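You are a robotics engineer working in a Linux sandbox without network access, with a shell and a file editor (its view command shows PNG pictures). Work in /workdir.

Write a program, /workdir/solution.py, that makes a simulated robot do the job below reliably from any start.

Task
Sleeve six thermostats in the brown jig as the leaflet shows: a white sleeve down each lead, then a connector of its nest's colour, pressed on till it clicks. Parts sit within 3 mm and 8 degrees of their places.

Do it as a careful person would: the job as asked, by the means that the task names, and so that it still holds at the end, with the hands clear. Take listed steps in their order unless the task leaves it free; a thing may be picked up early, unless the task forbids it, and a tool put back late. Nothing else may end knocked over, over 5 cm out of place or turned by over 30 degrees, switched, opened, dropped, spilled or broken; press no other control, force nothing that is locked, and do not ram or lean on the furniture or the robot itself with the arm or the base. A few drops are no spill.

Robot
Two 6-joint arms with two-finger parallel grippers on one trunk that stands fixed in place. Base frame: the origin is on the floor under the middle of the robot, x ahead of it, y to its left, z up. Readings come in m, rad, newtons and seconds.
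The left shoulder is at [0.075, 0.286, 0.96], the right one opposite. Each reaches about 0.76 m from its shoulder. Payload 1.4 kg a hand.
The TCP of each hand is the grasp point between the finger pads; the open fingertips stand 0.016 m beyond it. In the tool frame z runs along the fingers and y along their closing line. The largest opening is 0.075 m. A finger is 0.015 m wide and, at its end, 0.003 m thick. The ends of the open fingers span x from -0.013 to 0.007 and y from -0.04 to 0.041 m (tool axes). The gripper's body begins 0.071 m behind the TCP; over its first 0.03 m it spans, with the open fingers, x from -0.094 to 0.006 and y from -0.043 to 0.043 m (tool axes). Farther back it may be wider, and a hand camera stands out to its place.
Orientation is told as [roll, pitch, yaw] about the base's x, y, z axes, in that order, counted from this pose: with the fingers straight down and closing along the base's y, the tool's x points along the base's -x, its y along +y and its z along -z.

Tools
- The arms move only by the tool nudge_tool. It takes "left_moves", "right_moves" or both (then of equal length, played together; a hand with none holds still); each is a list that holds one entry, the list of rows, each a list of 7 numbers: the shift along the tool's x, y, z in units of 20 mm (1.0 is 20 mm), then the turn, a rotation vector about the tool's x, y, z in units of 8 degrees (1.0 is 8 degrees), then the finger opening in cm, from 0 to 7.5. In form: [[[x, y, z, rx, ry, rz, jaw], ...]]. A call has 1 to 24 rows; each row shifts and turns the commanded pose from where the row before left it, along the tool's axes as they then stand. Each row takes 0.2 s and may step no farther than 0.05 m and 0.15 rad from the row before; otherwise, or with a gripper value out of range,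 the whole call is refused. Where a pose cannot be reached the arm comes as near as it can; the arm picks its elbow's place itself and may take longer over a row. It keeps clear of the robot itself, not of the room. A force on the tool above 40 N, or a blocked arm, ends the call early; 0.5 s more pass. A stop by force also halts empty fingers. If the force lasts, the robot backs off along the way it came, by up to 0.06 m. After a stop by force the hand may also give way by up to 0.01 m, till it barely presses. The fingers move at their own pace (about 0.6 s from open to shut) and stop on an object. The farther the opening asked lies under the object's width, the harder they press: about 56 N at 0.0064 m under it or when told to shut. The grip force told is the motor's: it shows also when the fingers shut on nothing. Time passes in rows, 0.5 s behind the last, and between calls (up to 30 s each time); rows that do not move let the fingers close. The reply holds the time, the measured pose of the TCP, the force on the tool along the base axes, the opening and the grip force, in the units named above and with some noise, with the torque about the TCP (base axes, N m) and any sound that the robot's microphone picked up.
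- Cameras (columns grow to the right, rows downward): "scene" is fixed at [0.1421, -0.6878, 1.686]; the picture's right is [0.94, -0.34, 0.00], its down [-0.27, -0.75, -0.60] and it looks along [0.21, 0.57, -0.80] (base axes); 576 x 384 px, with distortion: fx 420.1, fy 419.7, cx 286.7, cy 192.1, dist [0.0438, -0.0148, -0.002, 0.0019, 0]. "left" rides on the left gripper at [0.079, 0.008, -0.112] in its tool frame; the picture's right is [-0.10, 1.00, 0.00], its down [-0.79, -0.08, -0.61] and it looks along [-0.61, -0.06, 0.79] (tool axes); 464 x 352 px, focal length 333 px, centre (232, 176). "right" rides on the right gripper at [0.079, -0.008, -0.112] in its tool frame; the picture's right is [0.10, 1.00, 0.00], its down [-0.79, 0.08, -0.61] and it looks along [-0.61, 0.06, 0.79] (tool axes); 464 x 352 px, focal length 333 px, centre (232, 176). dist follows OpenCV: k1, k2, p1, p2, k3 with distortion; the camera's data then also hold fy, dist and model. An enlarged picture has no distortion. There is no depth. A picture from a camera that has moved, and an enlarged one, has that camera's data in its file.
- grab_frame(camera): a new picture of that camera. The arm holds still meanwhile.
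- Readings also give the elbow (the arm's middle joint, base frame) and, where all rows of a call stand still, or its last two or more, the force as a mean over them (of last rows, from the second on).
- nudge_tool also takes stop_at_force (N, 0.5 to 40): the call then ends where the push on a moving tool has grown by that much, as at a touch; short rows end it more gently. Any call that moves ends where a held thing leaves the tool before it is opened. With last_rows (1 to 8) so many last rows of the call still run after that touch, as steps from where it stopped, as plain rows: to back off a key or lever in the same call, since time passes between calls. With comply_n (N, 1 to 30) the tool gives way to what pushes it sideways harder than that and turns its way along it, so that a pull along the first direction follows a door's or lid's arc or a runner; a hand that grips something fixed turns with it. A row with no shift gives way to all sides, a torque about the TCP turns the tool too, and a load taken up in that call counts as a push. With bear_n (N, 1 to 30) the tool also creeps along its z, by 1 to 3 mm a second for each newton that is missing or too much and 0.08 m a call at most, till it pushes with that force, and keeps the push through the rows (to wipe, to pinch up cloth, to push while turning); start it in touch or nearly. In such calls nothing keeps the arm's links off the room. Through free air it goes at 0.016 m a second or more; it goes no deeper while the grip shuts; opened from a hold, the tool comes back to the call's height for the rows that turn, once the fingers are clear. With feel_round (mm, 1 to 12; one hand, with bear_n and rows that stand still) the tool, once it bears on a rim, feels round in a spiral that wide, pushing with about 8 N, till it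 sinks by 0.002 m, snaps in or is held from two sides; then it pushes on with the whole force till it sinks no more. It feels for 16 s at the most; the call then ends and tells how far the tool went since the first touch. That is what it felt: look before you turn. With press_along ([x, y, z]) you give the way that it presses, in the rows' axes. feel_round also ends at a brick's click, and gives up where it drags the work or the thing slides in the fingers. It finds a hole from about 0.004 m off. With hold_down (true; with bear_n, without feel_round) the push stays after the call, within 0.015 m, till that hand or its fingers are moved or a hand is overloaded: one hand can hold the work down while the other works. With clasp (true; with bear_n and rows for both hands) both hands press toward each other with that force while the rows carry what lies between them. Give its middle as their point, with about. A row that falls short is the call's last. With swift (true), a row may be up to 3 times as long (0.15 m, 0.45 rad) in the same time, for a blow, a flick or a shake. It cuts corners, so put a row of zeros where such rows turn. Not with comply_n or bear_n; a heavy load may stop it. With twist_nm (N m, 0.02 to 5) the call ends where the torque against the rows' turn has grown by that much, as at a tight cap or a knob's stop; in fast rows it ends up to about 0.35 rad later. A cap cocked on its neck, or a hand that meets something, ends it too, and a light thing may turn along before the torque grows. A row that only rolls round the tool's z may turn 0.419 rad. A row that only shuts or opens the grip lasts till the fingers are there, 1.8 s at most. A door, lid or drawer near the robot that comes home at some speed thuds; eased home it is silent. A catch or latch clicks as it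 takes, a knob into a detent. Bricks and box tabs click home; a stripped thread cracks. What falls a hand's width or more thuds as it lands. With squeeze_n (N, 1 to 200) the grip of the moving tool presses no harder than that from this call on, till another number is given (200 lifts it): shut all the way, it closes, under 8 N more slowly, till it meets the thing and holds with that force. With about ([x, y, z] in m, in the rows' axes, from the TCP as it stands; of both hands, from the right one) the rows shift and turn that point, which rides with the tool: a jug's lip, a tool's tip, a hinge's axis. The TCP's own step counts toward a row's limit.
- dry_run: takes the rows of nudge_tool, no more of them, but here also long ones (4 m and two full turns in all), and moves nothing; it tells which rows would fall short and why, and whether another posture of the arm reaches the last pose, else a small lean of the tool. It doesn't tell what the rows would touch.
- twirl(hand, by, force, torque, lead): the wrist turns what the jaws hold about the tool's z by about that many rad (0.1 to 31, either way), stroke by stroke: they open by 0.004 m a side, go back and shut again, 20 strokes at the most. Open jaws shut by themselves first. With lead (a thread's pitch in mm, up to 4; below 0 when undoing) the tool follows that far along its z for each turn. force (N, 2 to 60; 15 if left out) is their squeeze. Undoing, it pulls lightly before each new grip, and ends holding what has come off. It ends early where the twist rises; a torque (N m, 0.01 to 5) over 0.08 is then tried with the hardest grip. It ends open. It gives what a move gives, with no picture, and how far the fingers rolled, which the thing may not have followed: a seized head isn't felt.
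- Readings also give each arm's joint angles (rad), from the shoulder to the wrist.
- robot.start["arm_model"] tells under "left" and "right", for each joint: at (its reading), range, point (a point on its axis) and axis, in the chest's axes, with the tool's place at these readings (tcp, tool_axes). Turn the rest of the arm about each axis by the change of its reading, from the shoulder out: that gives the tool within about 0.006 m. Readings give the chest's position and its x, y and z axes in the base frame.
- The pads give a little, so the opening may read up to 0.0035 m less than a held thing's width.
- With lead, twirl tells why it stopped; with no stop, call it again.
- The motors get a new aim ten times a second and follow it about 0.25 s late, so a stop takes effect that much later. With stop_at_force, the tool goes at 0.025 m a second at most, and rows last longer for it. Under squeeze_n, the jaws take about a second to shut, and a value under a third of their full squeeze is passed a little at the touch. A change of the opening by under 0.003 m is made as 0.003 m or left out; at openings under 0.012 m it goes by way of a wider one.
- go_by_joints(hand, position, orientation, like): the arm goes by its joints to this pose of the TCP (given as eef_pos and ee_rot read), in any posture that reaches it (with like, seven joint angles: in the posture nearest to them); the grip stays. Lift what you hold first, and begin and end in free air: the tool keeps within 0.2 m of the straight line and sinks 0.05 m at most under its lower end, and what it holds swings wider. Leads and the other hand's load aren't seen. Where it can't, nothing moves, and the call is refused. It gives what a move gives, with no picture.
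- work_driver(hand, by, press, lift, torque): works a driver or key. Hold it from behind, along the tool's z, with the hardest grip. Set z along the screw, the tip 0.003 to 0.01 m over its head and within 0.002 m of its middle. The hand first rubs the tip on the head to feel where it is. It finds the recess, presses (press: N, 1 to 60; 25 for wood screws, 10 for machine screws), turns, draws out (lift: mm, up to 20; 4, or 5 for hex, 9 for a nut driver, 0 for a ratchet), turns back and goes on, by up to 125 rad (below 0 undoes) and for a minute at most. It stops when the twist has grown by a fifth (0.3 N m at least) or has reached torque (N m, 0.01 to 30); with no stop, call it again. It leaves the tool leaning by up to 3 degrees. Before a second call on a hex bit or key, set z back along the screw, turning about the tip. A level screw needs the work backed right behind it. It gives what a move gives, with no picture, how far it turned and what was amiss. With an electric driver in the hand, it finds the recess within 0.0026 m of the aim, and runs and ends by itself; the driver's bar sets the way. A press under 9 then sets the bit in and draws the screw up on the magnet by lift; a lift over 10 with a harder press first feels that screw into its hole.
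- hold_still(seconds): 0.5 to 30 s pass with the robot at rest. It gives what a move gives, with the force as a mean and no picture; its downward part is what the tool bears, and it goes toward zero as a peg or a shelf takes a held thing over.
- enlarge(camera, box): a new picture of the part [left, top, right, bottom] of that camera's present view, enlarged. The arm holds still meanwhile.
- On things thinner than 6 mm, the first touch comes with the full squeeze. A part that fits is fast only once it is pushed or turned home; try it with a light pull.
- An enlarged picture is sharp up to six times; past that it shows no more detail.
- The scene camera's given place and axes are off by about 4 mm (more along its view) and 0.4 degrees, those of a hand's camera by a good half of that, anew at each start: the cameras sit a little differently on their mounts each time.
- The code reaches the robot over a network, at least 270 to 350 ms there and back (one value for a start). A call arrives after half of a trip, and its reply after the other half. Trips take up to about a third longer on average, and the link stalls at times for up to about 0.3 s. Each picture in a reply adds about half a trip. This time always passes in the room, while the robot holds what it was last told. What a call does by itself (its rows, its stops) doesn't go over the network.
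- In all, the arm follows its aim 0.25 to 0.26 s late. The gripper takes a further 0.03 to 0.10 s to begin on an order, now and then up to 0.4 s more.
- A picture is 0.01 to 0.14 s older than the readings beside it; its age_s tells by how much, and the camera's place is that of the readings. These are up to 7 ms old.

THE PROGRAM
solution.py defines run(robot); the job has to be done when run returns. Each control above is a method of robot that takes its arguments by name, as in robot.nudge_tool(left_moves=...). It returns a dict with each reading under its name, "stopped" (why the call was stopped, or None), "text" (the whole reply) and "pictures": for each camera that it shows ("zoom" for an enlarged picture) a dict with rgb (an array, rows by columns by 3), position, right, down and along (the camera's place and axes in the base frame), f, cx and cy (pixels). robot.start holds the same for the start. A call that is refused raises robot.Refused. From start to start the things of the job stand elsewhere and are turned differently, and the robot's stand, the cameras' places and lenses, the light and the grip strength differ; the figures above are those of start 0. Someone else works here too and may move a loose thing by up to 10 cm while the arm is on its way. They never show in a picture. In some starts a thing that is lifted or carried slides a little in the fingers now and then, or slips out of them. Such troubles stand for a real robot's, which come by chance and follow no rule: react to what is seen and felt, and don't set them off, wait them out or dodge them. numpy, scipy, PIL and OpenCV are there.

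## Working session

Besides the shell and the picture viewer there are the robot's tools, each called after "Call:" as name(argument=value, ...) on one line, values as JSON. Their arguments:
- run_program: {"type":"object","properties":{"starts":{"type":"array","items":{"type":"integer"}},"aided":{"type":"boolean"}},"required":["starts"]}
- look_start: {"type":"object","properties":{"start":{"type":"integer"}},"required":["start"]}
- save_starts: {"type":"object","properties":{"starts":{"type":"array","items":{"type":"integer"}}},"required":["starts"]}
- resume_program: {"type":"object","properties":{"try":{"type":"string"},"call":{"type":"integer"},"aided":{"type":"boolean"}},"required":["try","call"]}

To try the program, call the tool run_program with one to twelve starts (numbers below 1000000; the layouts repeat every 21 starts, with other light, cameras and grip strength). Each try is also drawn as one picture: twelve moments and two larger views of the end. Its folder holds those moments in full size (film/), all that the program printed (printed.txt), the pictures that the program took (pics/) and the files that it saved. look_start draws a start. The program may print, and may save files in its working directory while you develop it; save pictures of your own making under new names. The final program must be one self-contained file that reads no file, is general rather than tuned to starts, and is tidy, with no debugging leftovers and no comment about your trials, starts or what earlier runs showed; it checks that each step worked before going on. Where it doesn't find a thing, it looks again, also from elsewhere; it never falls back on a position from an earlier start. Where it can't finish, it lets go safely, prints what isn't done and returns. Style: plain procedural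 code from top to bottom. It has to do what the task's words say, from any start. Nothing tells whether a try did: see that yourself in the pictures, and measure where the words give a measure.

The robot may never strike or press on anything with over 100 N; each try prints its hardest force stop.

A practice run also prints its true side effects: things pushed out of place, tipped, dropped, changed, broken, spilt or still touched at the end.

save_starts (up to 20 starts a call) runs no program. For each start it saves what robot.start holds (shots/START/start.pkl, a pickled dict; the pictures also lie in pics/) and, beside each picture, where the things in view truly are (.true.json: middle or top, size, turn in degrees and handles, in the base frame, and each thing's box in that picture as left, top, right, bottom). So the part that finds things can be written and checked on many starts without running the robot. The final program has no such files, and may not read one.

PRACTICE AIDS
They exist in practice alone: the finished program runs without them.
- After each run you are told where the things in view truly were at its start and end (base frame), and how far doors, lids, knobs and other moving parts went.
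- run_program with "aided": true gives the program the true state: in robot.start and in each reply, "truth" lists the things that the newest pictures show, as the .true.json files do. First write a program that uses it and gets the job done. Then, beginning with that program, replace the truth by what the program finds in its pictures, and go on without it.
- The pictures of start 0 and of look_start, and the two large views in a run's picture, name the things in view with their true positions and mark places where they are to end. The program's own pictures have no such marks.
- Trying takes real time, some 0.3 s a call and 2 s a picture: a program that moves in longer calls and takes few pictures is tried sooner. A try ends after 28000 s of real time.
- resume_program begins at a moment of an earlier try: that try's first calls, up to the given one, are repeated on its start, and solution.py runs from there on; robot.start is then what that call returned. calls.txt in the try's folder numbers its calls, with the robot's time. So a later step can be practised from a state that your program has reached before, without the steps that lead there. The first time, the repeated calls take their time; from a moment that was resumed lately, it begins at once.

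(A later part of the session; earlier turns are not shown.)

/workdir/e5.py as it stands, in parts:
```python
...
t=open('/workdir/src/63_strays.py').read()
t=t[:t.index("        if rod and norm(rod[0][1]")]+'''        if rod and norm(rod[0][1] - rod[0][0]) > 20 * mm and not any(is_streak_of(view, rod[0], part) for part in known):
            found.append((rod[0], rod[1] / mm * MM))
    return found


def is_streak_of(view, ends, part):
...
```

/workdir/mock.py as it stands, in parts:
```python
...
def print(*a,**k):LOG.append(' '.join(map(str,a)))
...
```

```bash
cd /workdir && cat build.py; cat x0.py | head -60; cat x1.py | head -40; cat src/25_room.py
```

```text
import sys,glob,re
final='final' in sys.argv
extra=[a for a in sys.argv[1:] if a.endswith('.py')]
files=sorted(glob.glob('/workdir/src/*.py'))
txt=''.join(open(f).read() for f in files)
if final: txt=''.join(l for l in txt.splitlines(True) if not l.rstrip().endswith('#dbg'))
open('/workdir/core.py','w').write(txt)
for e in extra: txt+='\n\n'+open(e).read()
if 'core' not in sys.argv: open('/workdir/solution.py','w').write(txt)
compile(txt,'solution.py','exec')
def setup(robot):
    np.set_printoptions(linewidth=250,suppress=True,precision=2)
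    world.update(robot=robot,boxes=[((np.zeros(3),np.eye(3)),(-0.15,-0.43,0.78),(0.165,0.43,0.895))],parts=[])
    for side in SIDES: arms[side]=new_arm(side,robot.start)
    take_readings(robot.start)
    for a in arms.values():a['aim']=a['reading']
    v=new_view(robot.start['pictures']['scene'],np.ones(3));world['scene']=v['pose'];world['white']=white_balance(v['rgb'])
    for a in arms.values():
        a['white']=white_balance(robot.start['pictures'][a['side']]['rgb'])
        travel(a,*pose_at(a,[0,-0.1,1.3,0.7,0,0]));calibrate_camera(a)
        park(a)
    v=look(None);x=find_jig(v)
    world['jig']=level_frame(x,JIG_TOP)
    v=look(None,world['jig'][0],2.5);x,q=fit_level(v,JIG_EDGES,x,JIG_TOP,(8,4,2,2));log('jig',x*1000,q)
    world['jig']=level_frame(x,JIG_TOP);world['colours']=[COLOURS[i] for i in dot_colours(v).argmax(1)]
    v=look(None,placed(world['jig'],(0,-0.2,0)),2);h=find_holder(v)
    world['holder']=level_frame(h,HOLDER_TOP)
    v=look(None,world['holder'][0],4);h,q=fit_level(v,HOLDER_EDGES,h,HOLDER_TOP,(8,4,2,2));world['holder']=level_frame(h,HOLDER_TOP)
    world['boxes']+=[(world['jig'],(-0.032,-0.156,-0.02),(0.024,0.156,0)),(world['holder'],(-0.084,-0.062,-0.02),(0.084,0.062,0.0)),((placed(world['jig'],(0.17,0,-0.014)),world['jig'][1]@turn(np.array([0,0.52,0]))),(0,-0.25,0),(0.3,0.9,0.31))]
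    rng=np.random.default_rng(1)
    for a in arms.values():
        n=0
        for k in range(3000):
            R=tool_axes(rng.uniform(-2.5,2.5),rng.uniform(-0.2,0.9));T=placed(world['jig'],(0,rng.uniform(-0.1,0.1),0))
            d=R@a['mount'][1]@unit(np.array([rng.uniform(-0.2,0.2),-0.27,1]));p=T-d*rng.uniform(0.2,0.32)-R@a['mount'][0]
            if joint_room(a,p,R)<0.1 or lowest_point(a,p,R)[0]<0.865 or min(clearance(a,p,R,0.075))[0]<0.02:continue
            try:travel(a,p,R)
            except Trouble as e:log(e);continue
            v=look(a);ok=locate_camera(v,7*DEG if n==0 else 3*DEG)
            n+=1
            if n==3:break
        park(a)
def dump(name):
    pickle.dump(({k:v for k,v in world.items() if k!='robot'},arms),open(name,'wb'))
class Wrap:
    def __init__(s,robot,start): s.r=robot;s.start=start;s.n=0
    def __getattr__(s,k):
        f=getattr(s.r,k)
        if k=='Refused':return f
        def g(**kw):
            r=f(**kw);s.last=r
            odd=[l[:200] for l in r['text'].splitlines() if not l.startswith(('left_','right_','chest','truth','clock','left j','right j','taken','stops so')) and 'of its own' not in l]
            if odd:log('   TEXT',k,odd)
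            return r
        return g
def restore(robot,name,start):
    np.set_printoptions(linewidth=250,suppress=True,precision=2)
    w,a=pickle.load(open(name,'rb'));world.update(w);arms.update(a)
    for q in arms.values():q['parked']=q['parked'] or 0;q['parking']=False
    world['robot']=Wrap(robot,pickle.load(open(start,'rb')));take_readings(robot.start)
def seen(name=''):
    return [t for t in world['robot'].last.get('truth',[]) if name in t['name']]
def view_pose(a,T,dist,yaw,pitch,up=0.0):
    R=tool_axes(yaw,pitch);d=R@a['mount'][1]@unit(np.array([0,-up,1]));return T-d*dist-R@a['mount'][0],R
def show(name=''):
    log(*['\n   %s %s yaw %s tilt %s z %s'%(t['name'][-12:],t['centre'],t['yaw'],t['tilt'],t['foot_top_z']) for t in seen(name)])

def parts5():
    o=np.array([-0.0045,-0.001,0]);P=[]
    for x,y,yaw in ((0.478,0.196,160),(0.632,0.037,178),(0.585,0.182,124),(0.432,-0.044,-168),(0.692,0.234,-1),(0.402,0.019,-120)):
import sys
def checkpoint(name):
    dump(name+'.pkl');world['robot'].hold_still(seconds=0.5);log('CHECKPOINT',name)
real_run=run
def guarded(robot,f):
    np.set_printoptions(linewidth=250,suppress=True,precision=2)
    out=sys.stdout;sys.stdout=open('log.txt','w')
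    try:f()
    except Exception:
        traceback.print_exc(file=sys.stdout);print('EXC',traceback.format_exc().splitlines()[-1],file=out)
    sys.stdout.flush()
    t=open('log.txt').read()
    print('cpu %.0f'%time.process_time(),'nests',[len(in_nest(n)) for n in range(6)],'good',sum(bool(p.get('good')) for p in world['parts']),'troubles',t.count('TROUBLE'),'lost',t.count('LOST'),'amiss',t.count('AMISS'),'clock %.0f'%world['clock'],'aside',t.count('ASIDE'),file=out)
    dump('end.pkl')
def run(robot):
    pickle.dump(robot.start,open('start.pkl','wb'))
    guarded(robot,lambda:real_run(Wrap(robot,robot.start)))


# ---------------------------------------------------------------- keeping clear

# The robot itself keeps the links of one arm this much farther from the other arm than their size asks.
LINK_MARGIN = 0.03
PARKING_SWINGS = (0.9, 1.6)


def parked_pose(arm, swing):
    return pose_at(arm, [np.sign(arm["base"][1]) * swing, -0.5, 1.9, 1.2, 0, 0])


def finger_balls(opening):
    """Balls (x, y, z, radius) that fill the two fingers, in the tool's frame; ever more amply toward their roots."""
    balls = []
    for z, ample in ((14.5, 1), (11, 1), (6, 1.05), (0, 1.15), (-7, 1.3), (-15, 1.4),
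                     (-24, 1.45), (-34, 1.45), (-46, 1.45), (-60, 1.4)):
        thick = 2.7 + 0.23 * (16 - z)
        back = -6 - 1.1 * (16 - z) + 0.7 * thick
        for x in np.linspace(7 - thick / 2, back, int((7 - back) / max(thick, 4.5)) + 2):
            balls += [(x, s * (opening / MM + thick) / 2, z, ample * thick / 2) for s in (-1, 1)]
    return np.array(balls) * MM


def hand_balls(arm):
    balls = [(x, y, -86, 19) for x in (-8, -32, -56, -80) for y in (-32, -11, 11, 32)]
    balls += [(-44, 0, z, 34) for z in (-115, -145, -175)]
    beside = arm["mount"][0][1] / MM
    balls += [(x, beside, -124, 9) for x in (0, 11, 22, 33, 44, 55, 66)] + [(85, beside, -121, 21)]
    return np.array(balls) * MM


def arm_balls(arm, p, axes):
    """Middles and radii of the balls that fill the hand and the links, for several poses."""
    hand = hand_balls(arm)
    joints = posture(arm, p, axes)[2]
    links = [joints["wrist"] + 0.05 * joints["pivot"], joints["wrist"]]
    links += [joints["knuckle"] + t * (joints["elbow"] - joints["knuckle"]) for t in (0, 0.25, 0.5, 0.75, 1)]
    links += [(joints["elbow"] + joints["shoulder"]) / 2]
    middles = np.concatenate([p[:, None] + hand[:, :3] @ axes.transpose(0, 2, 1), np.stack(links, 1)], 1)
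    return middles, np.r_[hand[:, 3], np.array([50, 38, 48, 42, 42, 42, 55, 45]) * MM]


def box_gap(points, frame, low, high):
    inside = local(frame, points)
    out = np.maximum(np.array(low) - inside, inside - np.array(high))
    return norm(np.maximum(out, 0)) + np.minimum(out.max(-1), 0)


def rod_gap(points, a, b, radius):
    t = np.clip((points - a) @ (b - a) / max(dot(b - a, b - a), 1e-12), 0, 1)
    return norm(points - a - t[..., None] * (b - a)) - radius


def parts_gap(points, spare):
    """Distance from points to the parts on the bench, but for those to be spared."""
    gap, low = np.full(points.shape[:-1], np.inf), points[..., 2] < TABLE + 0.2
    some, least = points[low], gap[low]
    for part in world["parts"]:
        if not part.get("held") and not any(part is other for other in spare):
            if len(some) and norm(flat(some - part["frame"][0])).min() < 0.15:
                for rod in rods_of(part):
                    least = np.minimum(least, rod_gap(some, *rod))
    gap[low] = least
    return gap


def room_gap(points, spare=()):
    """The same for the bench and all that stands on it."""
    gap = np.minimum(points[..., 2] - TABLE, parts_gap(points, spare))
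    for box in world["boxes"]:
        gap = np.minimum(gap, box_gap(points, *box))
    return gap


def clearance(arm, p, axes, opening, spare=(), alone=False):
    """Free room round the fingers with their load, and round the rest of the arm, for several poses.

    With alone, the other arm is taken to be parked.
    """
    p, axes = np.reshape(p, (-1, 3)), np.reshape(axes, (-1, 3, 3))
    fingers = finger_balls(opening)
    if arm["load"] is not None:
        fingers = np.vstack([fingers, arm["load"]])
    tips = p[:, None] + fingers[:, :3] @ axes.transpose(0, 2, 1)
    middles, radii = arm_balls(arm, p, axes)
    near = (room_gap(tips, spare) - fingers[:, 3]).min(1)
    far = (room_gap(middles, spare) - radii).min(1)
    # The robot keeps clear of its own body by its readings.
    as_read = middles - arm["errors"][FOOT_SHIFT]
    body = np.min([box_gap(as_read, *box) for box in ROBOT_BODY], 0) - radii - 3 * MM
    own = rod_gap(as_read[:, :-3], arm["base"] - 0.07 * UP, arm["base"], 0.055) - radii[:-3]
    shoulder, elbow = (posture(arm, p, axes)[2][name][:, None] for name in ("shoulder", "elbow"))
    for t in (0.3, 0.55, 0.8):
        hand = norm(middles[:, :-8] - shoulder - t * (elbow - shoulder)) - radii[:-8] - 0.04
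        far = np.minimum(far, hand.min(1))
    far = np.min([far, body.min(1), own.min(1)], 0)
    other = other_arm(arm)
    if not alone:
        return near, np.minimum(far, arms_gap(arm, p, axes, opening, other, tool_pose(other)) - 0.01)
    close = norm(flat(p - other["base"])) < 0.45
    if close.any():
        gap = arms_gap(arm, p[close], axes[close], opening, other, parked_pose(other, PARKING_SWINGS[-1]))
        far[close] = np.minimum(far[close], gap - 0.02)
    return near, far


def arms_gap(arm, p, axes, opening, other, other_pose):
    def balls(which, at, turned, jaw):
        middles, radii = arm_balls(which, at, turned)
        fingers = np.array([(x, s * (jaw / MM / 2 + 6), z, r) for s in (-1, 1)
                            for x, z, r in ((0, 4, 14), (-14, -22, 24), (-12, -52, 22), (-46, -46, 24), (-80, -62, 20))]) * MM
        tips = at[:, None] + fingers[:, :3] @ turned.transpose(0, 2, 1)
        radii[-6:] += LINK_MARGIN
        return np.concatenate([middles, tips], 1), np.r_[radii, fingers[:, 3]]

    mine, my_radii = balls(arm, np.reshape(p, (-1, 3)), np.reshape(axes, (-1, 3, 3)), opening)
    theirs, their_radii = balls(other, other_pose[0][None], other_pose[1][None], other["jaw"])
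    return (norm(mine[:, :, None] - theirs[0]) - my_radii[:, None] - their_radii).min((1, 2))


def lowest_point(arm, p, axes):
    p, axes = np.reshape(p, (-1, 3)), np.reshape(axes, (-1, 3, 3))
    balls = np.vstack([finger_balls(arm["jaw"]), hand_balls(arm)] + [arm["load"]] * (arm["load"] is not None))
    return (p[:, None, 2] + axes[:, 2] @ balls[:, :3].T - balls[:, 3]).min(1)


def other_arm(arm):
    return arms["left" if arm["side"] == "right" else "right"]
```

```bash
cd /workdir && python3 build.py x0.py x1.py
```

```text
(no output)
```

Call:
run_program(starts=[10511,12611,14711,12606,12607,12608,12615,12617])

```text
start 10511: the program ran to its end; ended at 2107 s after 1232 calls; force stops 0; side effects: none; picture: runs/057_start10511/film.png
truly, at the start (base frame, m): stiff-lead thermostat middle [0.397, -0.465, 0.787], turned 124.0 degrees; short sleeve middle [0.229, -0.53, 0.777], turned -135.0 degrees; stiff-lead thermostat middle [0.496, -0.154, 0.787], turned -165.0 degrees; short sleeve middle [0.199, -0.56, 0.777], turned -135.0 degrees; stiff-lead thermostat middle [0.417, -0.057, 0.787], turned 78.0 degrees; short sleeve middle [0.17, -0.59, 0.777], turned -135.0 degrees; stiff-lead thermostat middle [0.368, -0.085, 0.787], turned -158.0 degrees; short sleeve middle [0.26, -0.561, 0.777], turned -135.0 degrees; stiff-lead thermostat middle [0.307, -0.177, 0.787], turned 161.0 degrees; short sleeve middle [0.23, -0.591, 0.777], turned -135.0 degrees; stiff-lead thermostat middle [0.41, -0.147, 0.787], turned -100.0 degrees; short sleeve middle [0.201, -0.621, 0.777], turned -135.0 degrees; red connector middle [0.356, -0.574, 0.745], turned 93.0 degrees; blue connector middle [0.359, -0.226, 0.745], turned 129.0 degrees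; blue connector middle [0.382, -0.515, 0.745], turned -89.0 degrees; red connector middle [0.029, -0.528, 0.745], turned 100.0 degrees
truly, at the end (base frame, m): stiff-lead thermostat middle [0.258, -0.427, 0.796], turned -135.0 degrees; short sleeve middle [0.428, -0.257, 0.791], turned -153.0 degrees; stiff-lead thermostat middle [0.326, -0.36, 0.796], turned -135.0 degrees; short sleeve middle [0.359, -0.326, 0.791], turned -152.0 degrees; stiff-lead thermostat middle [0.291, -0.394, 0.796], turned -135.0 degrees; short sleeve middle [0.291, -0.394, 0.791], turned -177.0 degrees; stiff-lead thermostat middle [0.359, -0.326, 0.796], turned -135.0 degrees; short sleeve middle [0.393, -0.292, 0.791], turned -160.0 degrees; stiff-lead thermostat middle [0.428, -0.258, 0.796], turned -135.0 degrees; short sleeve middle [0.326, -0.36, 0.791], turned -175.0 degrees; stiff-lead thermostat middle [0.393, -0.292, 0.796], turned -135.0 degrees; short sleeve middle [0.258, -0.427, 0.791], turned 167.0 degrees; red connector middle [0.428, -0.258, 0.845], turned 168.0 degrees; blue connector middle [0.326, -0.36, 0.845], turned -166.0 degrees; yellow connector middle [0.359, -0.326, 0.845], turned 134.0 degrees; blue connector middle [0.393, -0.292, 0.845], turned 133.0 degrees
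cpu 230 nests [3, 3, 3, 3, 3, 3] good 18 troubles 1 lost 0 amiss 0 clock 2106 aside 3

start 12611: the program ran to its end; ended at 2322 s after 1360 calls; force stops 0; side effects: none; picture: runs/057_start12611/film.png
truly, at the start (base frame, m): stiff-lead thermostat middle [0.397, -0.465, 0.787], turned 124.0 degrees; short sleeve middle [0.229, -0.53, 0.777], turned -135.0 degrees; stiff-lead thermostat middle [0.497, -0.154, 0.787], turned -165.0 degrees; short sleeve middle [0.199, -0.56, 0.777], turned -135.0 degrees; stiff-lead thermostat middle [0.417, -0.057, 0.787], turned 78.0 degrees; short sleeve middle [0.17, -0.59, 0.777], turned -135.0 degrees; stiff-lead thermostat middle [0.368, -0.085, 0.787], turned -158.0 degrees; short sleeve middle [0.26, -0.561, 0.777], turned -135.0 degrees; stiff-lead thermostat middle [0.307, -0.177, 0.787], turned 161.0 degrees; stiff-lead thermostat middle [0.41, -0.147, 0.787], turned -100.0 degrees; short sleeve middle [0.201, -0.621, 0.777], turned -135.0 degrees; red connector middle [0.356, -0.574, 0.745], turned 93.0 degrees; blue connector middle [0.359, -0.226, 0.745], turned 129.0 degrees; yellow connector middle [0.226, -0.351, 0.745], turned 57.0 degrees; blue connector middle [0.382, -0.515, 0.745], turned -89.0 degrees; yellow connector middle [0.215, -0.372, 0.744], turned 115.0 degrees
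truly, at the end (base frame, m): stiff-lead thermostat middle [0.292, -0.394, 0.796], turned -135.0 degrees; short sleeve middle [0.428, -0.258, 0.791], turned -101.0 degrees; stiff-lead thermostat middle [0.36, -0.326, 0.796], turned -135.0 degrees; short sleeve middle [0.36, -0.326, 0.791], turned -153.0 degrees; stiff-lead thermostat middle [0.258, -0.427, 0.796], turned -135.0 degrees; short sleeve middle [0.291, -0.393, 0.791], turned 177.0 degrees; stiff-lead thermostat middle [0.326, -0.359, 0.796], turned -135.0 degrees; short sleeve middle [0.394, -0.293, 0.791], turned -161.0 degrees; stiff-lead thermostat middle [0.394, -0.292, 0.796], turned -135.0 degrees; short sleeve middle [0.326, -0.359, 0.791], turned -169.0 degrees; stiff-lead thermostat middle [0.428, -0.258, 0.796], turned -135.0 degrees; short sleeve middle [0.257, -0.428, 0.791], turned 162.0 degrees; red connector middle [0.428, -0.258, 0.845], turned 165.0 degrees; blue connector middle [0.394, -0.292, 0.845], turned 134.0 degrees; yellow connector middle [0.36, -0.326, 0.845], turned 114.0 degrees; blue connector middle [0.326, -0.359, 0.845], turned 167.0 degrees
cpu 234 nests [3, 3, 3, 3, 3, 3] good 18 troubles 0 lost 0 amiss 0 clock 2322 aside 4

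start 14711: the program ran to its end; ended at 2092 s after 1277 calls; force stops 0; side effects: none; picture: runs/057_start14711/film.png
truly, at the start (base frame, m): stiff-lead thermostat middle [0.397, -0.465, 0.787], turned 124.0 degrees; short sleeve middle [0.229, -0.53, 0.777], turned -135.0 degrees; stiff-lead thermostat middle [0.497, -0.154, 0.787], turned -165.0 degrees; short sleeve middle [0.199, -0.56, 0.777], turned -135.0 degrees; stiff-lead thermostat middle [0.417, -0.057, 0.787], turned 78.0 degrees; short sleeve middle [0.17, -0.59, 0.777], turned -135.0 degrees; stiff-lead thermostat middle [0.368, -0.085, 0.787], turned -158.0 degrees; short sleeve middle [0.26, -0.561, 0.777], turned -135.0 degrees; stiff-lead thermostat middle [0.307, -0.177, 0.787], turned 161.0 degrees; short sleeve middle [0.231, -0.591, 0.777], turned -135.0 degrees; stiff-lead thermostat middle [0.41, -0.147, 0.787], turned -100.0 degrees; short sleeve middle [0.201, -0.621, 0.777], turned -135.0 degrees; red connector middle [0.356, -0.574, 0.745], turned 93.0 degrees; blue connector middle [0.359, -0.226, 0.745], turned 129.0 degrees; yellow connector middle [0.226, -0.351, 0.745], turned 57.0 degrees; blue connector middle [0.382, -0.515, 0.745], turned -89.0 degrees
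truly, at the end (base frame, m): stiff-lead thermostat middle [0.258, -0.427, 0.796], turned -135.0 degrees; short sleeve middle [0.427, -0.258, 0.791], turned -160.0 degrees; stiff-lead thermostat middle [0.326, -0.361, 0.796], turned -135.0 degrees; short sleeve middle [0.359, -0.326, 0.791], turned -168.0 degrees; stiff-lead thermostat middle [0.292, -0.393, 0.796], turned -135.0 degrees; short sleeve middle [0.292, -0.393, 0.791], turned 171.0 degrees; stiff-lead thermostat middle [0.359, -0.326, 0.796], turned -135.0 degrees; short sleeve middle [0.394, -0.293, 0.791], turned -157.0 degrees; stiff-lead thermostat middle [0.427, -0.258, 0.796], turned -135.0 degrees; short sleeve middle [0.326, -0.36, 0.791], turned 150.0 degrees; stiff-lead thermostat middle [0.394, -0.292, 0.796], turned -135.0 degrees; short sleeve middle [0.258, -0.428, 0.791], turned -103.0 degrees; red connector middle [0.427, -0.258, 0.845], turned 134.0 degrees; blue connector middle [0.394, -0.292, 0.845], turned 132.0 degrees; yellow connector middle [0.359, -0.326, 0.845], turned 98.0 degrees; blue connector middle [0.326, -0.361, 0.846], turned 117.0 degrees
cpu 234 nests [3, 3, 3, 3, 3, 3] good 18 troubles 0 lost 0 amiss 0 clock 2092 aside 3

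start 12606: the program ran to its end; ended at 2450 s after 1424 calls; force stops 1, the hardest at 40 N; side effects: none; picture: runs/057_start12606/film.png
truly, at the start (base frame, m): stiff-lead thermostat middle [0.722, -0.36, 0.787], turned -72.0 degrees; short sleeve middle [0.229, -0.601, 0.777], turned -135.0 degrees; stiff-lead thermostat middle [0.48, -0.465, 0.787], turned -39.0 degrees; short sleeve middle [0.199, -0.631, 0.777], turned -135.0 degrees; stiff-lead thermostat middle [0.461, -0.006, 0.787], turned -2.0 degrees; short sleeve middle [0.17, -0.66, 0.777], turned -135.0 degrees; stiff-lead thermostat middle [0.277, -0.161, 0.787], turned 94.0 degrees; short sleeve middle [0.26, -0.632, 0.777], turned -135.0 degrees; stiff-lead thermostat middle [0.356, -0.482, 0.787], turned 49.0 degrees; short sleeve middle [0.231, -0.662, 0.777], turned -135.0 degrees; stiff-lead thermostat middle [0.659, -0.355, 0.787], turned 50.0 degrees; short sleeve middle [0.201, -0.692, 0.777], turned -135.0 degrees; red connector middle [0.206, -0.394, 0.745], turned -166.0 degrees; blue connector middle [0.283, -0.599, 0.744], turned 59.0 degrees; yellow connector middle [0.224, -0.743, 0.745], turned -46.0 degrees; blue connector middle [0.079, -0.554, 0.745], turned -60.0 degrees
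truly, at the end (base frame, m): stiff-lead thermostat middle [0.395, -0.363, 0.796], turned -135.0 degrees; short sleeve middle [0.428, -0.329, 0.791], turned -101.0 degrees; stiff-lead thermostat middle [0.36, -0.397, 0.796], turned -135.0 degrees; short sleeve middle [0.36, -0.398, 0.791], turned -148.0 degrees; stiff-lead thermostat middle [0.326, -0.431, 0.796], turned -135.0 degrees; short sleeve middle [0.291, -0.464, 0.791], turned -177.0 degrees; stiff-lead thermostat middle [0.258, -0.498, 0.796], turned -135.0 degrees; short sleeve middle [0.395, -0.363, 0.791], turned -142.0 degrees; stiff-lead thermostat middle [0.428, -0.328, 0.796], turned -135.0 degrees; short sleeve middle [0.326, -0.431, 0.791], turned -153.0 degrees; stiff-lead thermostat middle [0.292, -0.464, 0.796], turned -135.0 degrees; short sleeve middle [0.258, -0.498, 0.791], turned -139.0 degrees; red connector middle [0.292, -0.464, 0.845], turned -180.0 degrees; blue connector middle [0.395, -0.363, 0.845], turned -38.0 degrees; yellow connector middle [0.258, -0.498, 0.845], turned 172.0 degrees; blue connector middle [0.326, -0.431, 0.845], turned 95.0 degrees
cpu 261 nests [3, 3, 3, 3, 3, 3] good 18 troubles 2 lost 1 amiss 0 clock 2450 aside 7

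start 12607: the program ran to its end; ended at 2504 s after 1423 calls; force stops 0; side effects: none; picture: runs/057_start12607/film.png
truly, at the start (base frame, m): stiff-lead thermostat middle [0.29, -0.164, 0.787], turned 11.0 degrees; short sleeve middle [0.264, -0.495, 0.777], turned -135.0 degrees; stiff-lead thermostat middle [0.537, -0.147, 0.787], turned 94.0 degrees; short sleeve middle [0.235, -0.525, 0.777], turned -135.0 degrees; stiff-lead thermostat middle [0.456, -0.055, 0.787], turned 6.0 degrees; short sleeve middle [0.205, -0.554, 0.777], turned -135.0 degrees; stiff-lead thermostat middle [0.583, -0.272, 0.787], turned 112.0 degrees; short sleeve middle [0.295, -0.526, 0.777], turned -135.0 degrees; stiff-lead thermostat middle [0.64, -0.006, 0.787], turned 114.0 degrees; short sleeve middle [0.266, -0.556, 0.777], turned -135.0 degrees; stiff-lead thermostat middle [0.516, 0.013, 0.787], turned 106.0 degrees; short sleeve middle [0.236, -0.586, 0.777], turned -135.0 degrees; red connector middle [0.434, -0.234, 0.759], turned -176.0 degrees; yellow connector middle [0.389, -0.37, 0.745], turned -105.0 degrees; red connector middle [0.462, -0.418, 0.745], turned 27.0 degrees; sleeving leaflet middle [0.589, -0.494, 0.873], turned -135.0 degrees
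truly, at the end (base frame, m): stiff-lead thermostat middle [0.429, -0.257, 0.796], turned -135.0 degrees; short sleeve middle [0.462, -0.223, 0.791], turned -106.0 degrees; stiff-lead thermostat middle [0.463, -0.223, 0.796], turned -135.0 degrees; short sleeve middle [0.395, -0.291, 0.791], turned -147.0 degrees; stiff-lead thermostat middle [0.328, -0.359, 0.796], turned -135.0 degrees; short sleeve middle [0.328, -0.359, 0.791], turned -177.0 degrees; stiff-lead thermostat middle [0.395, -0.291, 0.796], turned -135.0 degrees; short sleeve middle [0.429, -0.257, 0.791], turned -143.0 degrees; stiff-lead thermostat middle [0.293, -0.392, 0.796], turned -135.0 degrees; short sleeve middle [0.361, -0.323, 0.791], turned -152.0 degrees; stiff-lead thermostat middle [0.361, -0.324, 0.796], turned -135.0 degrees; short sleeve middle [0.293, -0.392, 0.791], turned 172.0 degrees; red connector middle [0.463, -0.223, 0.845], turned 134.0 degrees; blue connector middle [0.361, -0.324, 0.845], turned 118.0 degrees; yellow connector middle [0.395, -0.291, 0.845], turned 145.0 degrees; blue connector middle [0.429, -0.257, 0.845], turned -136.0 degrees
cpu 275 nests [3, 3, 3, 3, 3, 3] good 18 troubles 0 lost 0 amiss 0 clock 2504 aside 5

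start 12608: the program ran to its end; ended at 2400 s after 1432 calls; force stops 0; side effects: none; picture: runs/057_start12608/film.png
truly, at the start (base frame, m): stiff-lead thermostat middle [0.398, -0.087, 0.787], turned -73.0 degrees; short sleeve middle [0.37, -0.389, 0.777], turned -135.0 degrees; stiff-lead thermostat middle [0.711, -0.039, 0.787], turned -40.0 degrees; short sleeve middle [0.341, -0.419, 0.777], turned -135.0 degrees; stiff-lead thermostat middle [0.732, 0.037, 0.787], turned -150.0 degrees; short sleeve middle [0.311, -0.448, 0.777], turned -135.0 degrees; stiff-lead thermostat middle [0.495, -0.293, 0.787], turned 16.0 degrees; short sleeve middle [0.402, -0.42, 0.777], turned -135.0 degrees; stiff-lead thermostat middle [0.488, 0.05, 0.787], turned 66.0 degrees; short sleeve middle [0.372, -0.45, 0.777], turned -135.0 degrees; stiff-lead thermostat middle [0.664, -0.099, 0.787], turned 120.0 degrees; short sleeve middle [0.342, -0.479, 0.777], turned -135.0 degrees; red connector middle [0.517, -0.141, 0.759], turned -54.0 degrees; blue connector middle [0.329, -0.283, 0.745], turned 110.0 degrees; yellow connector middle [0.415, -0.353, 0.745], turned -143.0 degrees; blue connector middle [0.412, -0.468, 0.745], turned 54.0 degrees
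truly, at the end (base frame, m): stiff-lead thermostat middle [0.468, -0.218, 0.796], turned -135.0 degrees; short sleeve middle [0.569, -0.117, 0.791], turned -99.0 degrees; stiff-lead thermostat middle [0.434, -0.253, 0.796], turned -135.0 degrees; short sleeve middle [0.536, -0.151, 0.791], turned -84.0 degrees; stiff-lead thermostat middle [0.569, -0.117, 0.796], turned -135.0 degrees; short sleeve middle [0.467, -0.218, 0.791], turned -165.0 degrees; stiff-lead thermostat middle [0.4, -0.286, 0.796], turned -135.0 degrees; short sleeve middle [0.4, -0.287, 0.791], turned -156.0 degrees; stiff-lead thermostat middle [0.501, -0.185, 0.796], turned -135.0 degrees; short sleeve middle [0.501, -0.185, 0.791], turned -172.0 degrees; stiff-lead thermostat middle [0.536, -0.151, 0.796], turned -135.0 degrees; short sleeve middle [0.434, -0.253, 0.791], turned -153.0 degrees; red connector middle [0.434, -0.253, 0.845], turned 167.0 degrees; blue connector middle [0.536, -0.151, 0.845], turned 157.0 degrees; yellow connector middle [0.501, -0.185, 0.845], turned 174.0 degrees; blue connector middle [0.468, -0.218, 0.845], turned 148.0 degrees
cpu 295 nests [3, 3, 3, 3, 3, 3] good 18 troubles 3 lost 0 amiss 0 clock 2400 aside 6

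start 12615: the program ran to its end; ended at 2433 s after 1431 calls; force stops 0; side effects: none; picture: runs/057_start12615/film.png
truly, at the start (base frame, m): stiff-lead thermostat middle [0.512, -0.122, 0.787], turned 23.0 degrees; short sleeve middle [0.229, -0.53, 0.777], turned -135.0 degrees; stiff-lead thermostat middle [0.562, -0.297, 0.787], turned -49.0 degrees; short sleeve middle [0.199, -0.56, 0.777], turned -135.0 degrees; stiff-lead thermostat middle [0.449, -0.424, 0.787], turned -83.0 degrees; short sleeve middle [0.17, -0.59, 0.777], turned -135.0 degrees; stiff-lead thermostat middle [0.617, -0.205, 0.787], turned -113.0 degrees; short sleeve middle [0.26, -0.561, 0.777], turned -135.0 degrees; stiff-lead thermostat middle [0.389, 0.007, 0.787], turned -4.0 degrees; short sleeve middle [0.23, -0.591, 0.777], turned -135.0 degrees; stiff-lead thermostat middle [0.648, -0.131, 0.787], turned -88.0 degrees; short sleeve middle [0.201, -0.621, 0.777], turned -135.0 degrees; blue connector middle [0.307, -0.574, 0.745], turned 119.0 degrees; yellow connector middle [0.352, -0.326, 0.756], turned -83.0 degrees; blue connector middle [0.119, -0.644, 0.745], turned 180.0 degrees; red connector middle [0.438, -0.474, 0.745], turned 130.0 degrees
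truly, at the end (base frame, m): stiff-lead thermostat middle [0.326, -0.361, 0.796], turned -135.0 degrees; short sleeve middle [0.427, -0.258, 0.791], turned -150.0 degrees; stiff-lead thermostat middle [0.428, -0.258, 0.796], turned -135.0 degrees; short sleeve middle [0.359, -0.327, 0.791], turned -165.0 degrees; stiff-lead thermostat middle [0.359, -0.326, 0.796], turned -135.0 degrees; short sleeve middle [0.293, -0.393, 0.791], turned 179.0 degrees; stiff-lead thermostat middle [0.258, -0.428, 0.796], turned -135.0 degrees; short sleeve middle [0.394, -0.292, 0.791], turned -165.0 degrees; stiff-lead thermostat middle [0.292, -0.394, 0.796], turned -135.0 degrees; short sleeve middle [0.327, -0.361, 0.791], turned -160.0 degrees; stiff-lead thermostat middle [0.395, -0.292, 0.796], turned -135.0 degrees; short sleeve middle [0.258, -0.428, 0.791], turned -69.0 degrees; red connector middle [0.292, -0.394, 0.845], turned 88.0 degrees; blue connector middle [0.395, -0.292, 0.845], turned 152.0 degrees; yellow connector middle [0.359, -0.326, 0.845], turned 143.0 degrees; blue connector middle [0.326, -0.36, 0.845], turned 119.0 degrees
cpu 259 nests [3, 3, 3, 3, 3, 3] good 18 troubles 2 lost 0 amiss 0 clock 2433 aside 4

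start 12617: the program ran to its end; ended at 2229 s after 1375 calls; force stops 0; side effects: none; picture: runs/057_start12617/film.png
truly, at the start (base frame, m): stiff-lead thermostat middle [0.452, -0.355, 0.787], turned -80.0 degrees; short sleeve middle [0.3, -0.46, 0.777], turned -135.0 degrees; stiff-lead thermostat middle [0.725, -0.207, 0.787], turned -111.0 degrees; short sleeve middle [0.27, -0.489, 0.777], turned -135.0 degrees; stiff-lead thermostat middle [0.354, -0.1, 0.787], turned 120.0 degrees; short sleeve middle [0.24, -0.519, 0.777], turned -135.0 degrees; stiff-lead thermostat middle [0.603, -0.139, 0.787], turned 138.0 degrees; short sleeve middle [0.331, -0.491, 0.777], turned -135.0 degrees; stiff-lead thermostat middle [0.486, -0.026, 0.787], turned -86.0 degrees; short sleeve middle [0.301, -0.52, 0.777], turned -135.0 degrees; stiff-lead thermostat middle [0.549, -0.056, 0.787], turned 155.0 degrees; short sleeve middle [0.272, -0.55, 0.777], turned -135.0 degrees; red connector middle [0.316, -0.278, 0.745], turned 17.0 degrees; yellow connector middle [0.524, -0.34, 0.745], turned -2.0 degrees; blue connector middle [0.353, -0.265, 0.745], turned -41.0 degrees; red connector middle [0.363, -0.46, 0.745], turned -156.0 degrees
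truly, at the end (base frame, m): stiff-lead thermostat middle [0.499, -0.187, 0.796], turned -135.0 degrees; short sleeve middle [0.499, -0.187, 0.791], turned -55.0 degrees; stiff-lead thermostat middle [0.397, -0.288, 0.796], turned -135.0 degrees; short sleeve middle [0.465, -0.221, 0.791], turned -137.0 degrees; stiff-lead thermostat middle [0.465, -0.221, 0.796], turned -135.0 degrees; short sleeve middle [0.362, -0.322, 0.791], turned -144.0 degrees; stiff-lead thermostat middle [0.431, -0.255, 0.796], turned -135.0 degrees; short sleeve middle [0.43, -0.254, 0.791], turned -151.0 degrees; stiff-lead thermostat middle [0.329, -0.357, 0.796], turned -135.0 degrees; short sleeve middle [0.397, -0.288, 0.791], turned -160.0 degrees; stiff-lead thermostat middle [0.363, -0.322, 0.796], turned -135.0 degrees; short sleeve middle [0.329, -0.358, 0.791], turned -176.0 degrees; red connector middle [0.363, -0.322, 0.845], turned 105.0 degrees; blue connector middle [0.397, -0.288, 0.845], turned 138.0 degrees; yellow connector middle [0.431, -0.255, 0.845], turned 166.0 degrees; blue connector middle [0.465, -0.221, 0.845], turned -138.0 degrees
cpu 276 nests [3, 3, 3, 3, 3, 3] good 18 troubles 1 lost 0 amiss 0 clock 2228 aside 4
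```

```bash
cd /workdir && for d in runs/057_*; do echo == $d; grep -n "TROUBLE\|STOPPED\|LOST" $d/log.txt | cut -c1-170; done; grep -c "robot's body" runs/057_*/log.txt
```

```text
== runs/057_start10511
491:1288.8 TROUBLE: the connector is not between the fingers
== runs/057_start12606
36: 136.4 STOPPED right stopped in row 11 (right hand): the held thing left the tool; the commanded pose is now the measured one [0.4 1.3 1.9]
37: 136.4 TROUBLE: a part slipped out of the right hand
39: 136.4 LOST connector [ 315.46 -296.1   760.96]
234: 797.3 STOPPED right stopped in row 6 (right hand): the force on the tool passed its limit at 40 N (the readings are from after the stop); the commanded pose is now t
235: 797.3 TROUBLE: the right arm was stopped on its way
== runs/057_start12607
== runs/057_start12608
390:1219.0 TROUBLE in fit: the sleeve did not go onto the lead
549:1561.3 TROUBLE in fit: the end of the sleeve does not show
858:2133.3 TROUBLE: a connector is no longer where it was
== runs/057_start12611
== runs/057_start12615
321:1136.2 TROUBLE in fit: the end of the sleeve does not show
380:1271.1 TROUBLE in fit: the end of the sleeve does not show
== runs/057_start12617
399:1269.3 TROUBLE in fit: the end of the sleeve does not show
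== runs/057_start14711
runs/057_start10511/log.txt:0
runs/057_start12606/log.txt:3
runs/057_start12607/log.txt:0
runs/057_start12608/log.txt:0
runs/057_start12611/log.txt:0
runs/057_start12615/log.txt:0
runs/057_start12617/log.txt:0
runs/057_start14711/log.txt:0
```

```bash
cd /workdir && python3 - <<'E'
import glob
run='runs/056_start10511'
calls=[l.split() for l in open(run+'/calls.txt')]
pc=[c for c in calls if c[-1] in('grab_frame','enlarge')]
F=sorted((int(f.split('/')[-1].split('_')[0]),f.split('_')[-1]) for f in glob.glob(run+'/pics/*.png'))
F=[f for f in F if f[0]>0]
print(len(pc),len(F))
for c,f in zip(pc,F):
    if f[0] in (862,863,866,1192,1195,1287,1292) or 866<f[0]<900: print(c,f)
E
head -3 runs/056_start10511/calls.txt; sed -n 20,40p runs/057_start12606/log.txt | cut -c1-220;  sed -n 225,240p runs/057_start12606/log.txt | cut -c1-260; grep "robot's body" runs/057_start12606/log.txt | cut -c1-260
```

```text
416 416
['801', '1382.5', 's', 'grab_frame'] (862, 'right.png')
['802', '1383.2', 's', 'enlarge'] (863, 'zoom.png')
['805', '1392.4', 's', 'enlarge'] (866, 'zoom.png')
['820', '1418.4', 's', 'grab_frame'] (881, 'right.png')
['821', '1419.1', 's', 'enlarge'] (882, 'zoom.png')
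['825', '1426.8', 's', 'enlarge'] (887, 'zoom.png')
['1125', '1908.9', 's', 'enlarge'] (1192, 'zoom.png')
['1128', '1917.2', 's', 'enlarge'] (1195, 'zoom.png')
['1218', '2068.1', 's', 'enlarge'] (1287, 'zoom.png')
['1223', '2082.0', 's', 'enlarge'] (1292, 'zoom.png')
1 3.8 s nudge_tool
2 4.1 s enlarge
3 8.4 s nudge_tool
  98.8   line up 26 [ 1.38 -3.77 -0.79] 0.97
 103.4   either [27] connector [0.95 0.84] [1.1  0.94]
 103.4   line up 27 [ 0.05 -0.88 -0.54] 0.95
 108.3    lower [ 0.42 -0.41  5.3 ] 1.15 [-0.4  0.7  2.1]
 109.6    lower [-0.02 -0.25  3.55] 0.95 [0.7 0.5 2.9]
 110.9    lower [-0.34 -0.07  2.61] 1.55 [ 0.  -0.7  1.5]
 112.2    lower [0.01 0.01 0.28] 0.75 [0.4 0.5 3.2]
 113.5    lower [-0.31  0.16 -1.17] 0.85 [0.1 0.  2.1]
 114.9    lower [-0.56  0.23 -3.18] 0.45 [1.1 0.  0.6]
 116.2    lower [-0.23 -0.15 -4.18] 0.95 [0.  0.8 2.5]
 117.5    lower [-0.27  0.1  -4.62] 1.55 [-5.3  0.8 13.8]
 117.5   touch [ 2.69  1.47 -3.62]
 122.6 shut connector 7.6
 125.2   held 28 [0.37 0.44 0.78] 0.87
 125.2 ASIDE connector [ 316.85 -296.02  747.5 ]
 133.1    TEXT nudge_tool ['stopped in row 11 (right hand): the held thing left the tool; the commanded pose is now the measured one']
 136.4 STOPPED right stopped in row 11 (right hand): the held thing left the tool; the commanded pose is now the measured one [0.4 1.3 1.9]
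 136.4 TROUBLE: a part slipped out of the right hand
A step failed: a part slipped out of the right hand
 136.4 LOST connector [ 315.46 -296.1   760.96]
 140.3 SEARCH connector
 771.1    lower [ 0.12 -0.43  0.68] 0.37 [-0.4 -0.3  1.6]
 772.4    lower [ 0.72 -0.54 -0.49] 1.17 [-1.4  0.7  1.5]
 773.7    lower [ 1.45  0.02 -0.87] 2.67 [-1.   0.2  3.6]
 775.0    lower [ 2.29  1.8  -0.84] 4.57 [ 2.4 -2.4  5.1]
 788.1   either [114] thermostat [0.94 0.84] [0.94 0.84]
 788.1 examined thermostat yellow [ 592.41 -322.07  747.  ] -3.56 1.0 0.94
 788.1 TAKE thermostat yellow right cost 3.19 pitch -12.5 grip [ 0.  0. 60.] 22.4
 788.1   hover 0.0
 795.4    TEXT nudge_tool ['stopped in row 6 (right hand): the force on the tool passed its limit at 40 N (the readings are from after the stop); the commanded pose is now the measured one']
 797.3 STOPPED right stopped in row 6 (right hand): the force on the tool passed its limit at 40 N (the readings are from after the stop); the commanded pose is now the measured one [-10.   -1.    0.1]
 797.3 TROUBLE: the right arm was stopped on its way
A step failed: the right arm was stopped on its way
 810.3   either [116] thermostat [0.93 0.83] [0.93 0.83]
 810.3 examined thermostat yellow [ 593.89 -323.53  747.  ] -3.79 1.0 0.93
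 810.3 TAKE thermostat yellow right cost 3.97 pitch 25.0 grip [ 0.  0. 60.] 22.4
 810.3   hover 0.0
1477.1    TEXT nudge_tool ["right hand out of reach, approached as far as the arm can: row 1 (row 1: the arm would meet the robot's body; short by 0.005 m and 0.017 rad)"]
1478.2    TEXT nudge_tool ["right hand out of reach, approached as far as the arm can: row 1 (row 1: the arm would meet the robot's body; short by 0.007 m and 0.035 rad)"]
1479.2    TEXT nudge_tool ["right hand out of reach, approached as far as the arm can: row 1 (row 1: the arm would meet the robot's body; short by 0.007 m and 0.035 rad)"]
```

```bash
cd /workdir && sed -n 803,820p runs/056_start10511/calls.txt; echo; sed -n 1126,1142p runs/056_start10511/calls.txt; echo; sed -n 1221,1238p runs/056_start10511/calls.txt; grep -n "ROBOT_BODY" -A3 src/*.py | head -20; sed -n 1470,1480p runs/057_start12606/log.txt | head -0; grep -n -B12 -A12 "1477.1" runs/057_start12606/log.txt | cut -c1-150
```

```text
803 1388.9 s nudge_tool
804 1392.0 s nudge_tool
805 1392.4 s enlarge
806 1394.1 s nudge_tool
807 1395.4 s nudge_tool
808 1396.7 s nudge_tool
809 1398.0 s nudge_tool
810 1399.2 s nudge_tool
811 1400.6 s nudge_tool
812 1401.9 s nudge_tool
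813 1403.1 s nudge_tool
814 1404.4 s nudge_tool
815 1405.7 s nudge_tool
816 1407.0 s nudge_tool
817 1410.7 s nudge_tool
818 1416.0 s nudge_tool
819 1418.1 s nudge_tool
820 1418.4 s grab_frame

1126 1913.7 s nudge_tool
1127 1916.8 s nudge_tool
1128 1917.2 s enlarge
1129 1918.8 s nudge_tool
1130 1920.0 s nudge_tool
1131 1921.3 s nudge_tool
1132 1922.6 s nudge_tool
1133 1923.9 s nudge_tool
1134 1925.2 s nudge_tool
1135 1926.5 s nudge_tool
1136 1927.7 s nudge_tool
1137 1929.2 s nudge_tool
1138 1930.4 s nudge_tool
1139 1934.1 s nudge_tool
1140 1938.4 s nudge_tool
1141 1940.3 s nudge_tool
1142 1940.6 s grab_frame

1221 2080.3 s nudge_tool
1222 2081.6 s nudge_tool
1223 2082.0 s enlarge
1224 2083.7 s nudge_tool
1225 2084.9 s nudge_tool
1226 2086.2 s nudge_tool
1227 2087.5 s nudge_tool
1228 2088.7 s nudge_tool
1229 2090.0 s nudge_tool
1230 2091.3 s nudge_tool
1231 2092.5 s nudge_tool
1232 2093.8 s nudge_tool
1233 2095.1 s nudge_tool
1234 2096.3 s nudge_tool
1235 2099.7 s nudge_tool
1236 2102.4 s nudge_tool
1237 2104.3 s nudge_tool
1238 2104.6 s grab_frame
src/25_room.py:92:    body = np.min([box_gap(as_read, *box) for box in ROBOT_BODY], 0) - radii - 3 * MM
src/25_room.py-93-    own = rod_gap(as_read[:, :-3], arm["base"] - 0.07 * UP, arm["base"], 0.055) - radii[:-3]
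src/25_room.py-94-    shoulder, elbow = (posture(arm, p, axes)[2][name][:, None] for name in ("shoulder", "elbow"))
src/25_room.py-95-    for t in (0.3, 0.55, 0.8):
--
src/75_fit.py:231:    gaps = np.min([box_gap(middles, *box) - radii for box in ROBOT_BODY], (0, 2))
src/75_fit.py-232-    softness = norm(give_under_push(arm, tool, tool[0], MOTOR_GIVE)[:3])
src/75_fit.py-233-    return ((gaps < 0) | (joint_room(arm, *stacked(aims)) < 0)) @ (3, 2, 1) + 4 * ramp(softness, 3.2 * MM, 4.8 * MM)
src/75_fit.py-234-
--
src/80_start.py:6:ROBOT_BODY = [((np.zeros(3), np.eye(3)), low, high) for low, high in (
src/80_start.py-7-    ((-0.15, -0.43, 0.78), (0.165, 0.43, 0.895)),
src/80_start.py-8-    ((-0.12, -0.05, 0.85), (0.025, 0.05, 1.5)),
src/80_start.py-9-    ((-0.2, -0.12, 1.45), (0.06, 0.12, 1.6)))]
--
src/80_start.py:14:    world.update(robot=robot, boxes=list(ROBOT_BODY), screens=ROBOT_BODY[:1], supports=[], parts=[], forgotten=[], doubted=set())
src/80_start.py-15-    for side in SIDES:
src/80_start.py-16-        arms[side] = new_arm(side, robot.start)
src/80_start.py-17-        arms[side]["white"] = white_balance(robot.start["pictures"][side]["rgb"])
--
528-1454.2 on lead? [ 0.37  0.02 -8.31]
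529-1456.7    lower [ -0.16   0.59 -15.6 ] 1.38 [-0.3  0.5  2.1]
530-1458.0    lower [  0.26   0.14 -22.4 ] 1.58 [-0.2  0.5  2.1]
531-1459.3    lower [ -0.13   0.27 -29.49] 1.48 [-1.1  2.1  1.6]
532-1460.5    lower [ -0.41   0.44 -37.12] 0.88 [-1.7  2.3  0.6]
533-1461.8    lower [  0.08  -0.   -42.66] 2.28 [-0.4  0.   1.2]
534-1463.1    lower [  0.31  -0.62 -50.07] 1.88 [0.5 0.  1.8]
535-1464.4    lower [  0.4   -0.56 -57.42] 1.48 [0.8 0.5 1.6]
536-1465.7    lower [ -0.4   -0.24 -64.91] 0.98 [0.  1.2 2.2]
537-1467.0    lower [  0.07  -0.77 -72.11] 0.78 [0.5 0.5 2.3]
538-1468.3    lower [ -0.3   -0.54 -79.39] 0.48 [-0.8  0.7  1. ]
539-1469.6    lower [ -0.17   0.29 -80.62] 0.89 [ 1.  -0.3  2.8]
540:1477.1    TEXT nudge_tool ["right hand out of reach, approached as far as the arm can: row 1 (row 1: the arm would meet the robot's body; short by
541-1478.2    TEXT nudge_tool ["right hand out of reach, approached as far as the arm can: row 1 (row 1: the arm would meet the robot's body; short by
542-1479.2    TEXT nudge_tool ["right hand out of reach, approached as far as the arm can: row 1 (row 1: the arm would meet the robot's body; short by
543-1480.4 off goal right [-12.33   3.58  -7.  ] [0.52 3.04 0.18]
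544-1480.4   verify sleeve 212 0.88 0.66
545-1480.4 VERIFIED sleeve 4 [np.True_]
546-1489.7 holder 214 [-0.57 -2.81] 0.53
547-1489.7 TAKE sleeve None right cost 0.41 pitch 25.0 grip [ 0.  0. 55.] 25.0
548-1489.7   hover 0.0
549-1501.6   line up 215 [ 0.02 -0.4   0.  ] 0.87
550-1503.5   centre 216 -1.16 0.88
551-1505.3   centre 217 -1.17 0.88
552-1507.3   centre 218 -0.62 0.88
```

```bash
cd /workdir && cat > solution.py <<'E'
def show(r):
    print([l[:160] for l in r["text"].splitlines() if not l.startswith(("left", "chest", "truth", "right_joint", "right_elbow"))])
    print([(t["name"], t["centre"], t["yaw"]) for t in r.get("truth", []) if "yellow" in t["name"]])
def run(robot):
    show(robot.start)
    jaw = robot.start["right_opening"] * 100
    show(robot.enlarge(camera="right", box=[160, 130, 330, 260]))
    robot.grab_frame(camera="right")
    robot.enlarge(camera="scene", box=[230, 150, 380, 300])
    for j in (1.3, 1.0, 0.0):
        show(robot.nudge_tool(right_moves=[[[0, 0, 0, 0, 0, 0, j]]]))
        robot.enlarge(camera="right", box=[160, 130, 330, 260])
    show(robot.grab_frame(camera="right"))
E
```

```text
(no output)
```

Call:
resume_program(try="056_start10511", call=814, aided=true)

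```text
start 10511: the program ran to its end; ended at 1412 s after 10 calls; force stops 0; side effects: none; picture: runs/058_start10511/film.png
truly, at the start (base frame, m): stiff-lead thermostat middle [0.397, -0.465, 0.787], turned 124.0 degrees; short sleeve middle [0.229, -0.53, 0.777], turned -135.0 degrees; stiff-lead thermostat middle [0.496, -0.154, 0.787], turned -165.0 degrees; short sleeve middle [0.199, -0.56, 0.777], turned -135.0 degrees; stiff-lead thermostat middle [0.417, -0.057, 0.787], turned 78.0 degrees; short sleeve middle [0.17, -0.59, 0.777], turned -135.0 degrees; stiff-lead thermostat middle [0.368, -0.085, 0.787], turned -158.0 degrees; short sleeve middle [0.26, -0.561, 0.777], turned -135.0 degrees; stiff-lead thermostat middle [0.307, -0.177, 0.787], turned 161.0 degrees; short sleeve middle [0.23, -0.591, 0.777], turned -135.0 degrees; stiff-lead thermostat middle [0.41, -0.147, 0.787], turned -100.0 degrees; short sleeve middle [0.201, -0.621, 0.777], turned -135.0 degrees; red connector middle [0.356, -0.574, 0.745], turned 93.0 degrees; blue connector middle [0.359, -0.226, 0.745], turned 129.0 degrees; blue connector middle [0.382, -0.515, 0.745], turned -89.0 degrees; red connector middle [0.029, -0.528, 0.745], turned 100.0 degrees
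truly, at the end (base frame, m): stiff-lead thermostat middle [0.258, -0.427, 0.796], turned -135.0 degrees; short sleeve middle [0.428, -0.258, 0.791], turned -100.0 degrees; stiff-lead thermostat middle [0.327, -0.36, 0.796], turned -135.0 degrees; short sleeve middle [0.36, -0.326, 0.791], turned -166.0 degrees; stiff-lead thermostat middle [0.292, -0.393, 0.796], turned -135.0 degrees; short sleeve middle [0.292, -0.393, 0.791], turned -179.0 degrees; stiff-lead thermostat middle [0.36, -0.325, 0.796], turned -135.0 degrees; short sleeve middle [0.394, -0.292, 0.791], turned -153.0 degrees; stiff-lead thermostat middle [0.429, -0.258, 0.796], turned -135.0 degrees; short sleeve middle [0.327, -0.36, 0.791], turned -154.0 degrees; stiff-lead thermostat middle [0.394, -0.292, 0.796], turned -135.0 degrees; short sleeve middle [0.258, -0.427, 0.791], turned 167.0 degrees; red connector middle [0.356, -0.574, 0.745], turned 93.0 degrees; blue connector middle [0.394, -0.292, 0.845], turned 131.0 degrees; yellow connector middle [0.222, -0.347, 0.744], turned 129.0 degrees; blue connector middle [0.382, -0.515, 0.745], turned -89.0 degrees
['clock: 1404.4', 'right_eef_pos: [0.2224, -0.3333, 0.7591]', 'right_ee_rot: [-0.271, 0.618, 0.497]', 'right_contact_force: [-1.4, -0.4, -1.5]', 'right_torque: [0.04, 0.02, 0.01]', 'right_opening: 0.0201', 'right_gripper_force: 0.0', "right joints allow a turn about the tool's z of: [2.443, -1.396]"]
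[]
['2.71 times; it has an f, cx and cy of its own']
[('yellow connector', [0.223, -0.343, 0.744], 130.0)]
['clock: 1407.1', 'right_eef_pos: [0.2224, -0.3334, 0.7591]', 'right_ee_rot: [-0.271, 0.618, 0.497]', 'right_contact_force: [-0.1, 0.7, 0.8]', 'right_mean force: [-0.27, 0.1, -0.05]', 'right_torque: [-0.02, -0.01, 0.0]', 'right_opening: 0.0129', 'right_gripper_force: 0.1', "right joints allow a turn about the tool's z of: [2.443, -1.571]"]
[('yellow connector', [0.223, -0.343, 0.744], 130.0)]
['clock: 1408.7', 'right_eef_pos: [0.2224, -0.3334, 0.7591]', 'right_ee_rot: [-0.271, 0.618, 0.497]', 'right_contact_force: [-0.3, 0.5, -0.3]', 'right_mean force: [-0.37, 0.1, -0.04]', 'right_torque: [0.0, 0.01, 0.0]', 'right_opening: 0.0099', 'right_gripper_force: 0.2', "right joints allow a turn about the tool's z of: [2.443, -1.571]"]
[('yellow connector', [0.223, -0.343, 0.744], 130.0)]
['clock: 1410.5', 'right_eef_pos: [0.2218, -0.334, 0.7608]', 'right_ee_rot: [-0.272, 0.625, 0.499]', 'right_contact_force: [1.3, 0.1, 0.9]', 'right_mean force: [0.49, 0.22, 0.8]', 'right_torque: [-0.06, 0.05, 0.04]', 'right_opening: 0.0', 'right_gripper_force: 37.8', "right joints allow a turn about the tool's z of: [2.443, -1.571]"]
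[('yellow connector', [0.222, -0.347, 0.744], 129.0)]
['taken']
[('yellow connector', [0.222, -0.347, 0.744], 129.0)]
```

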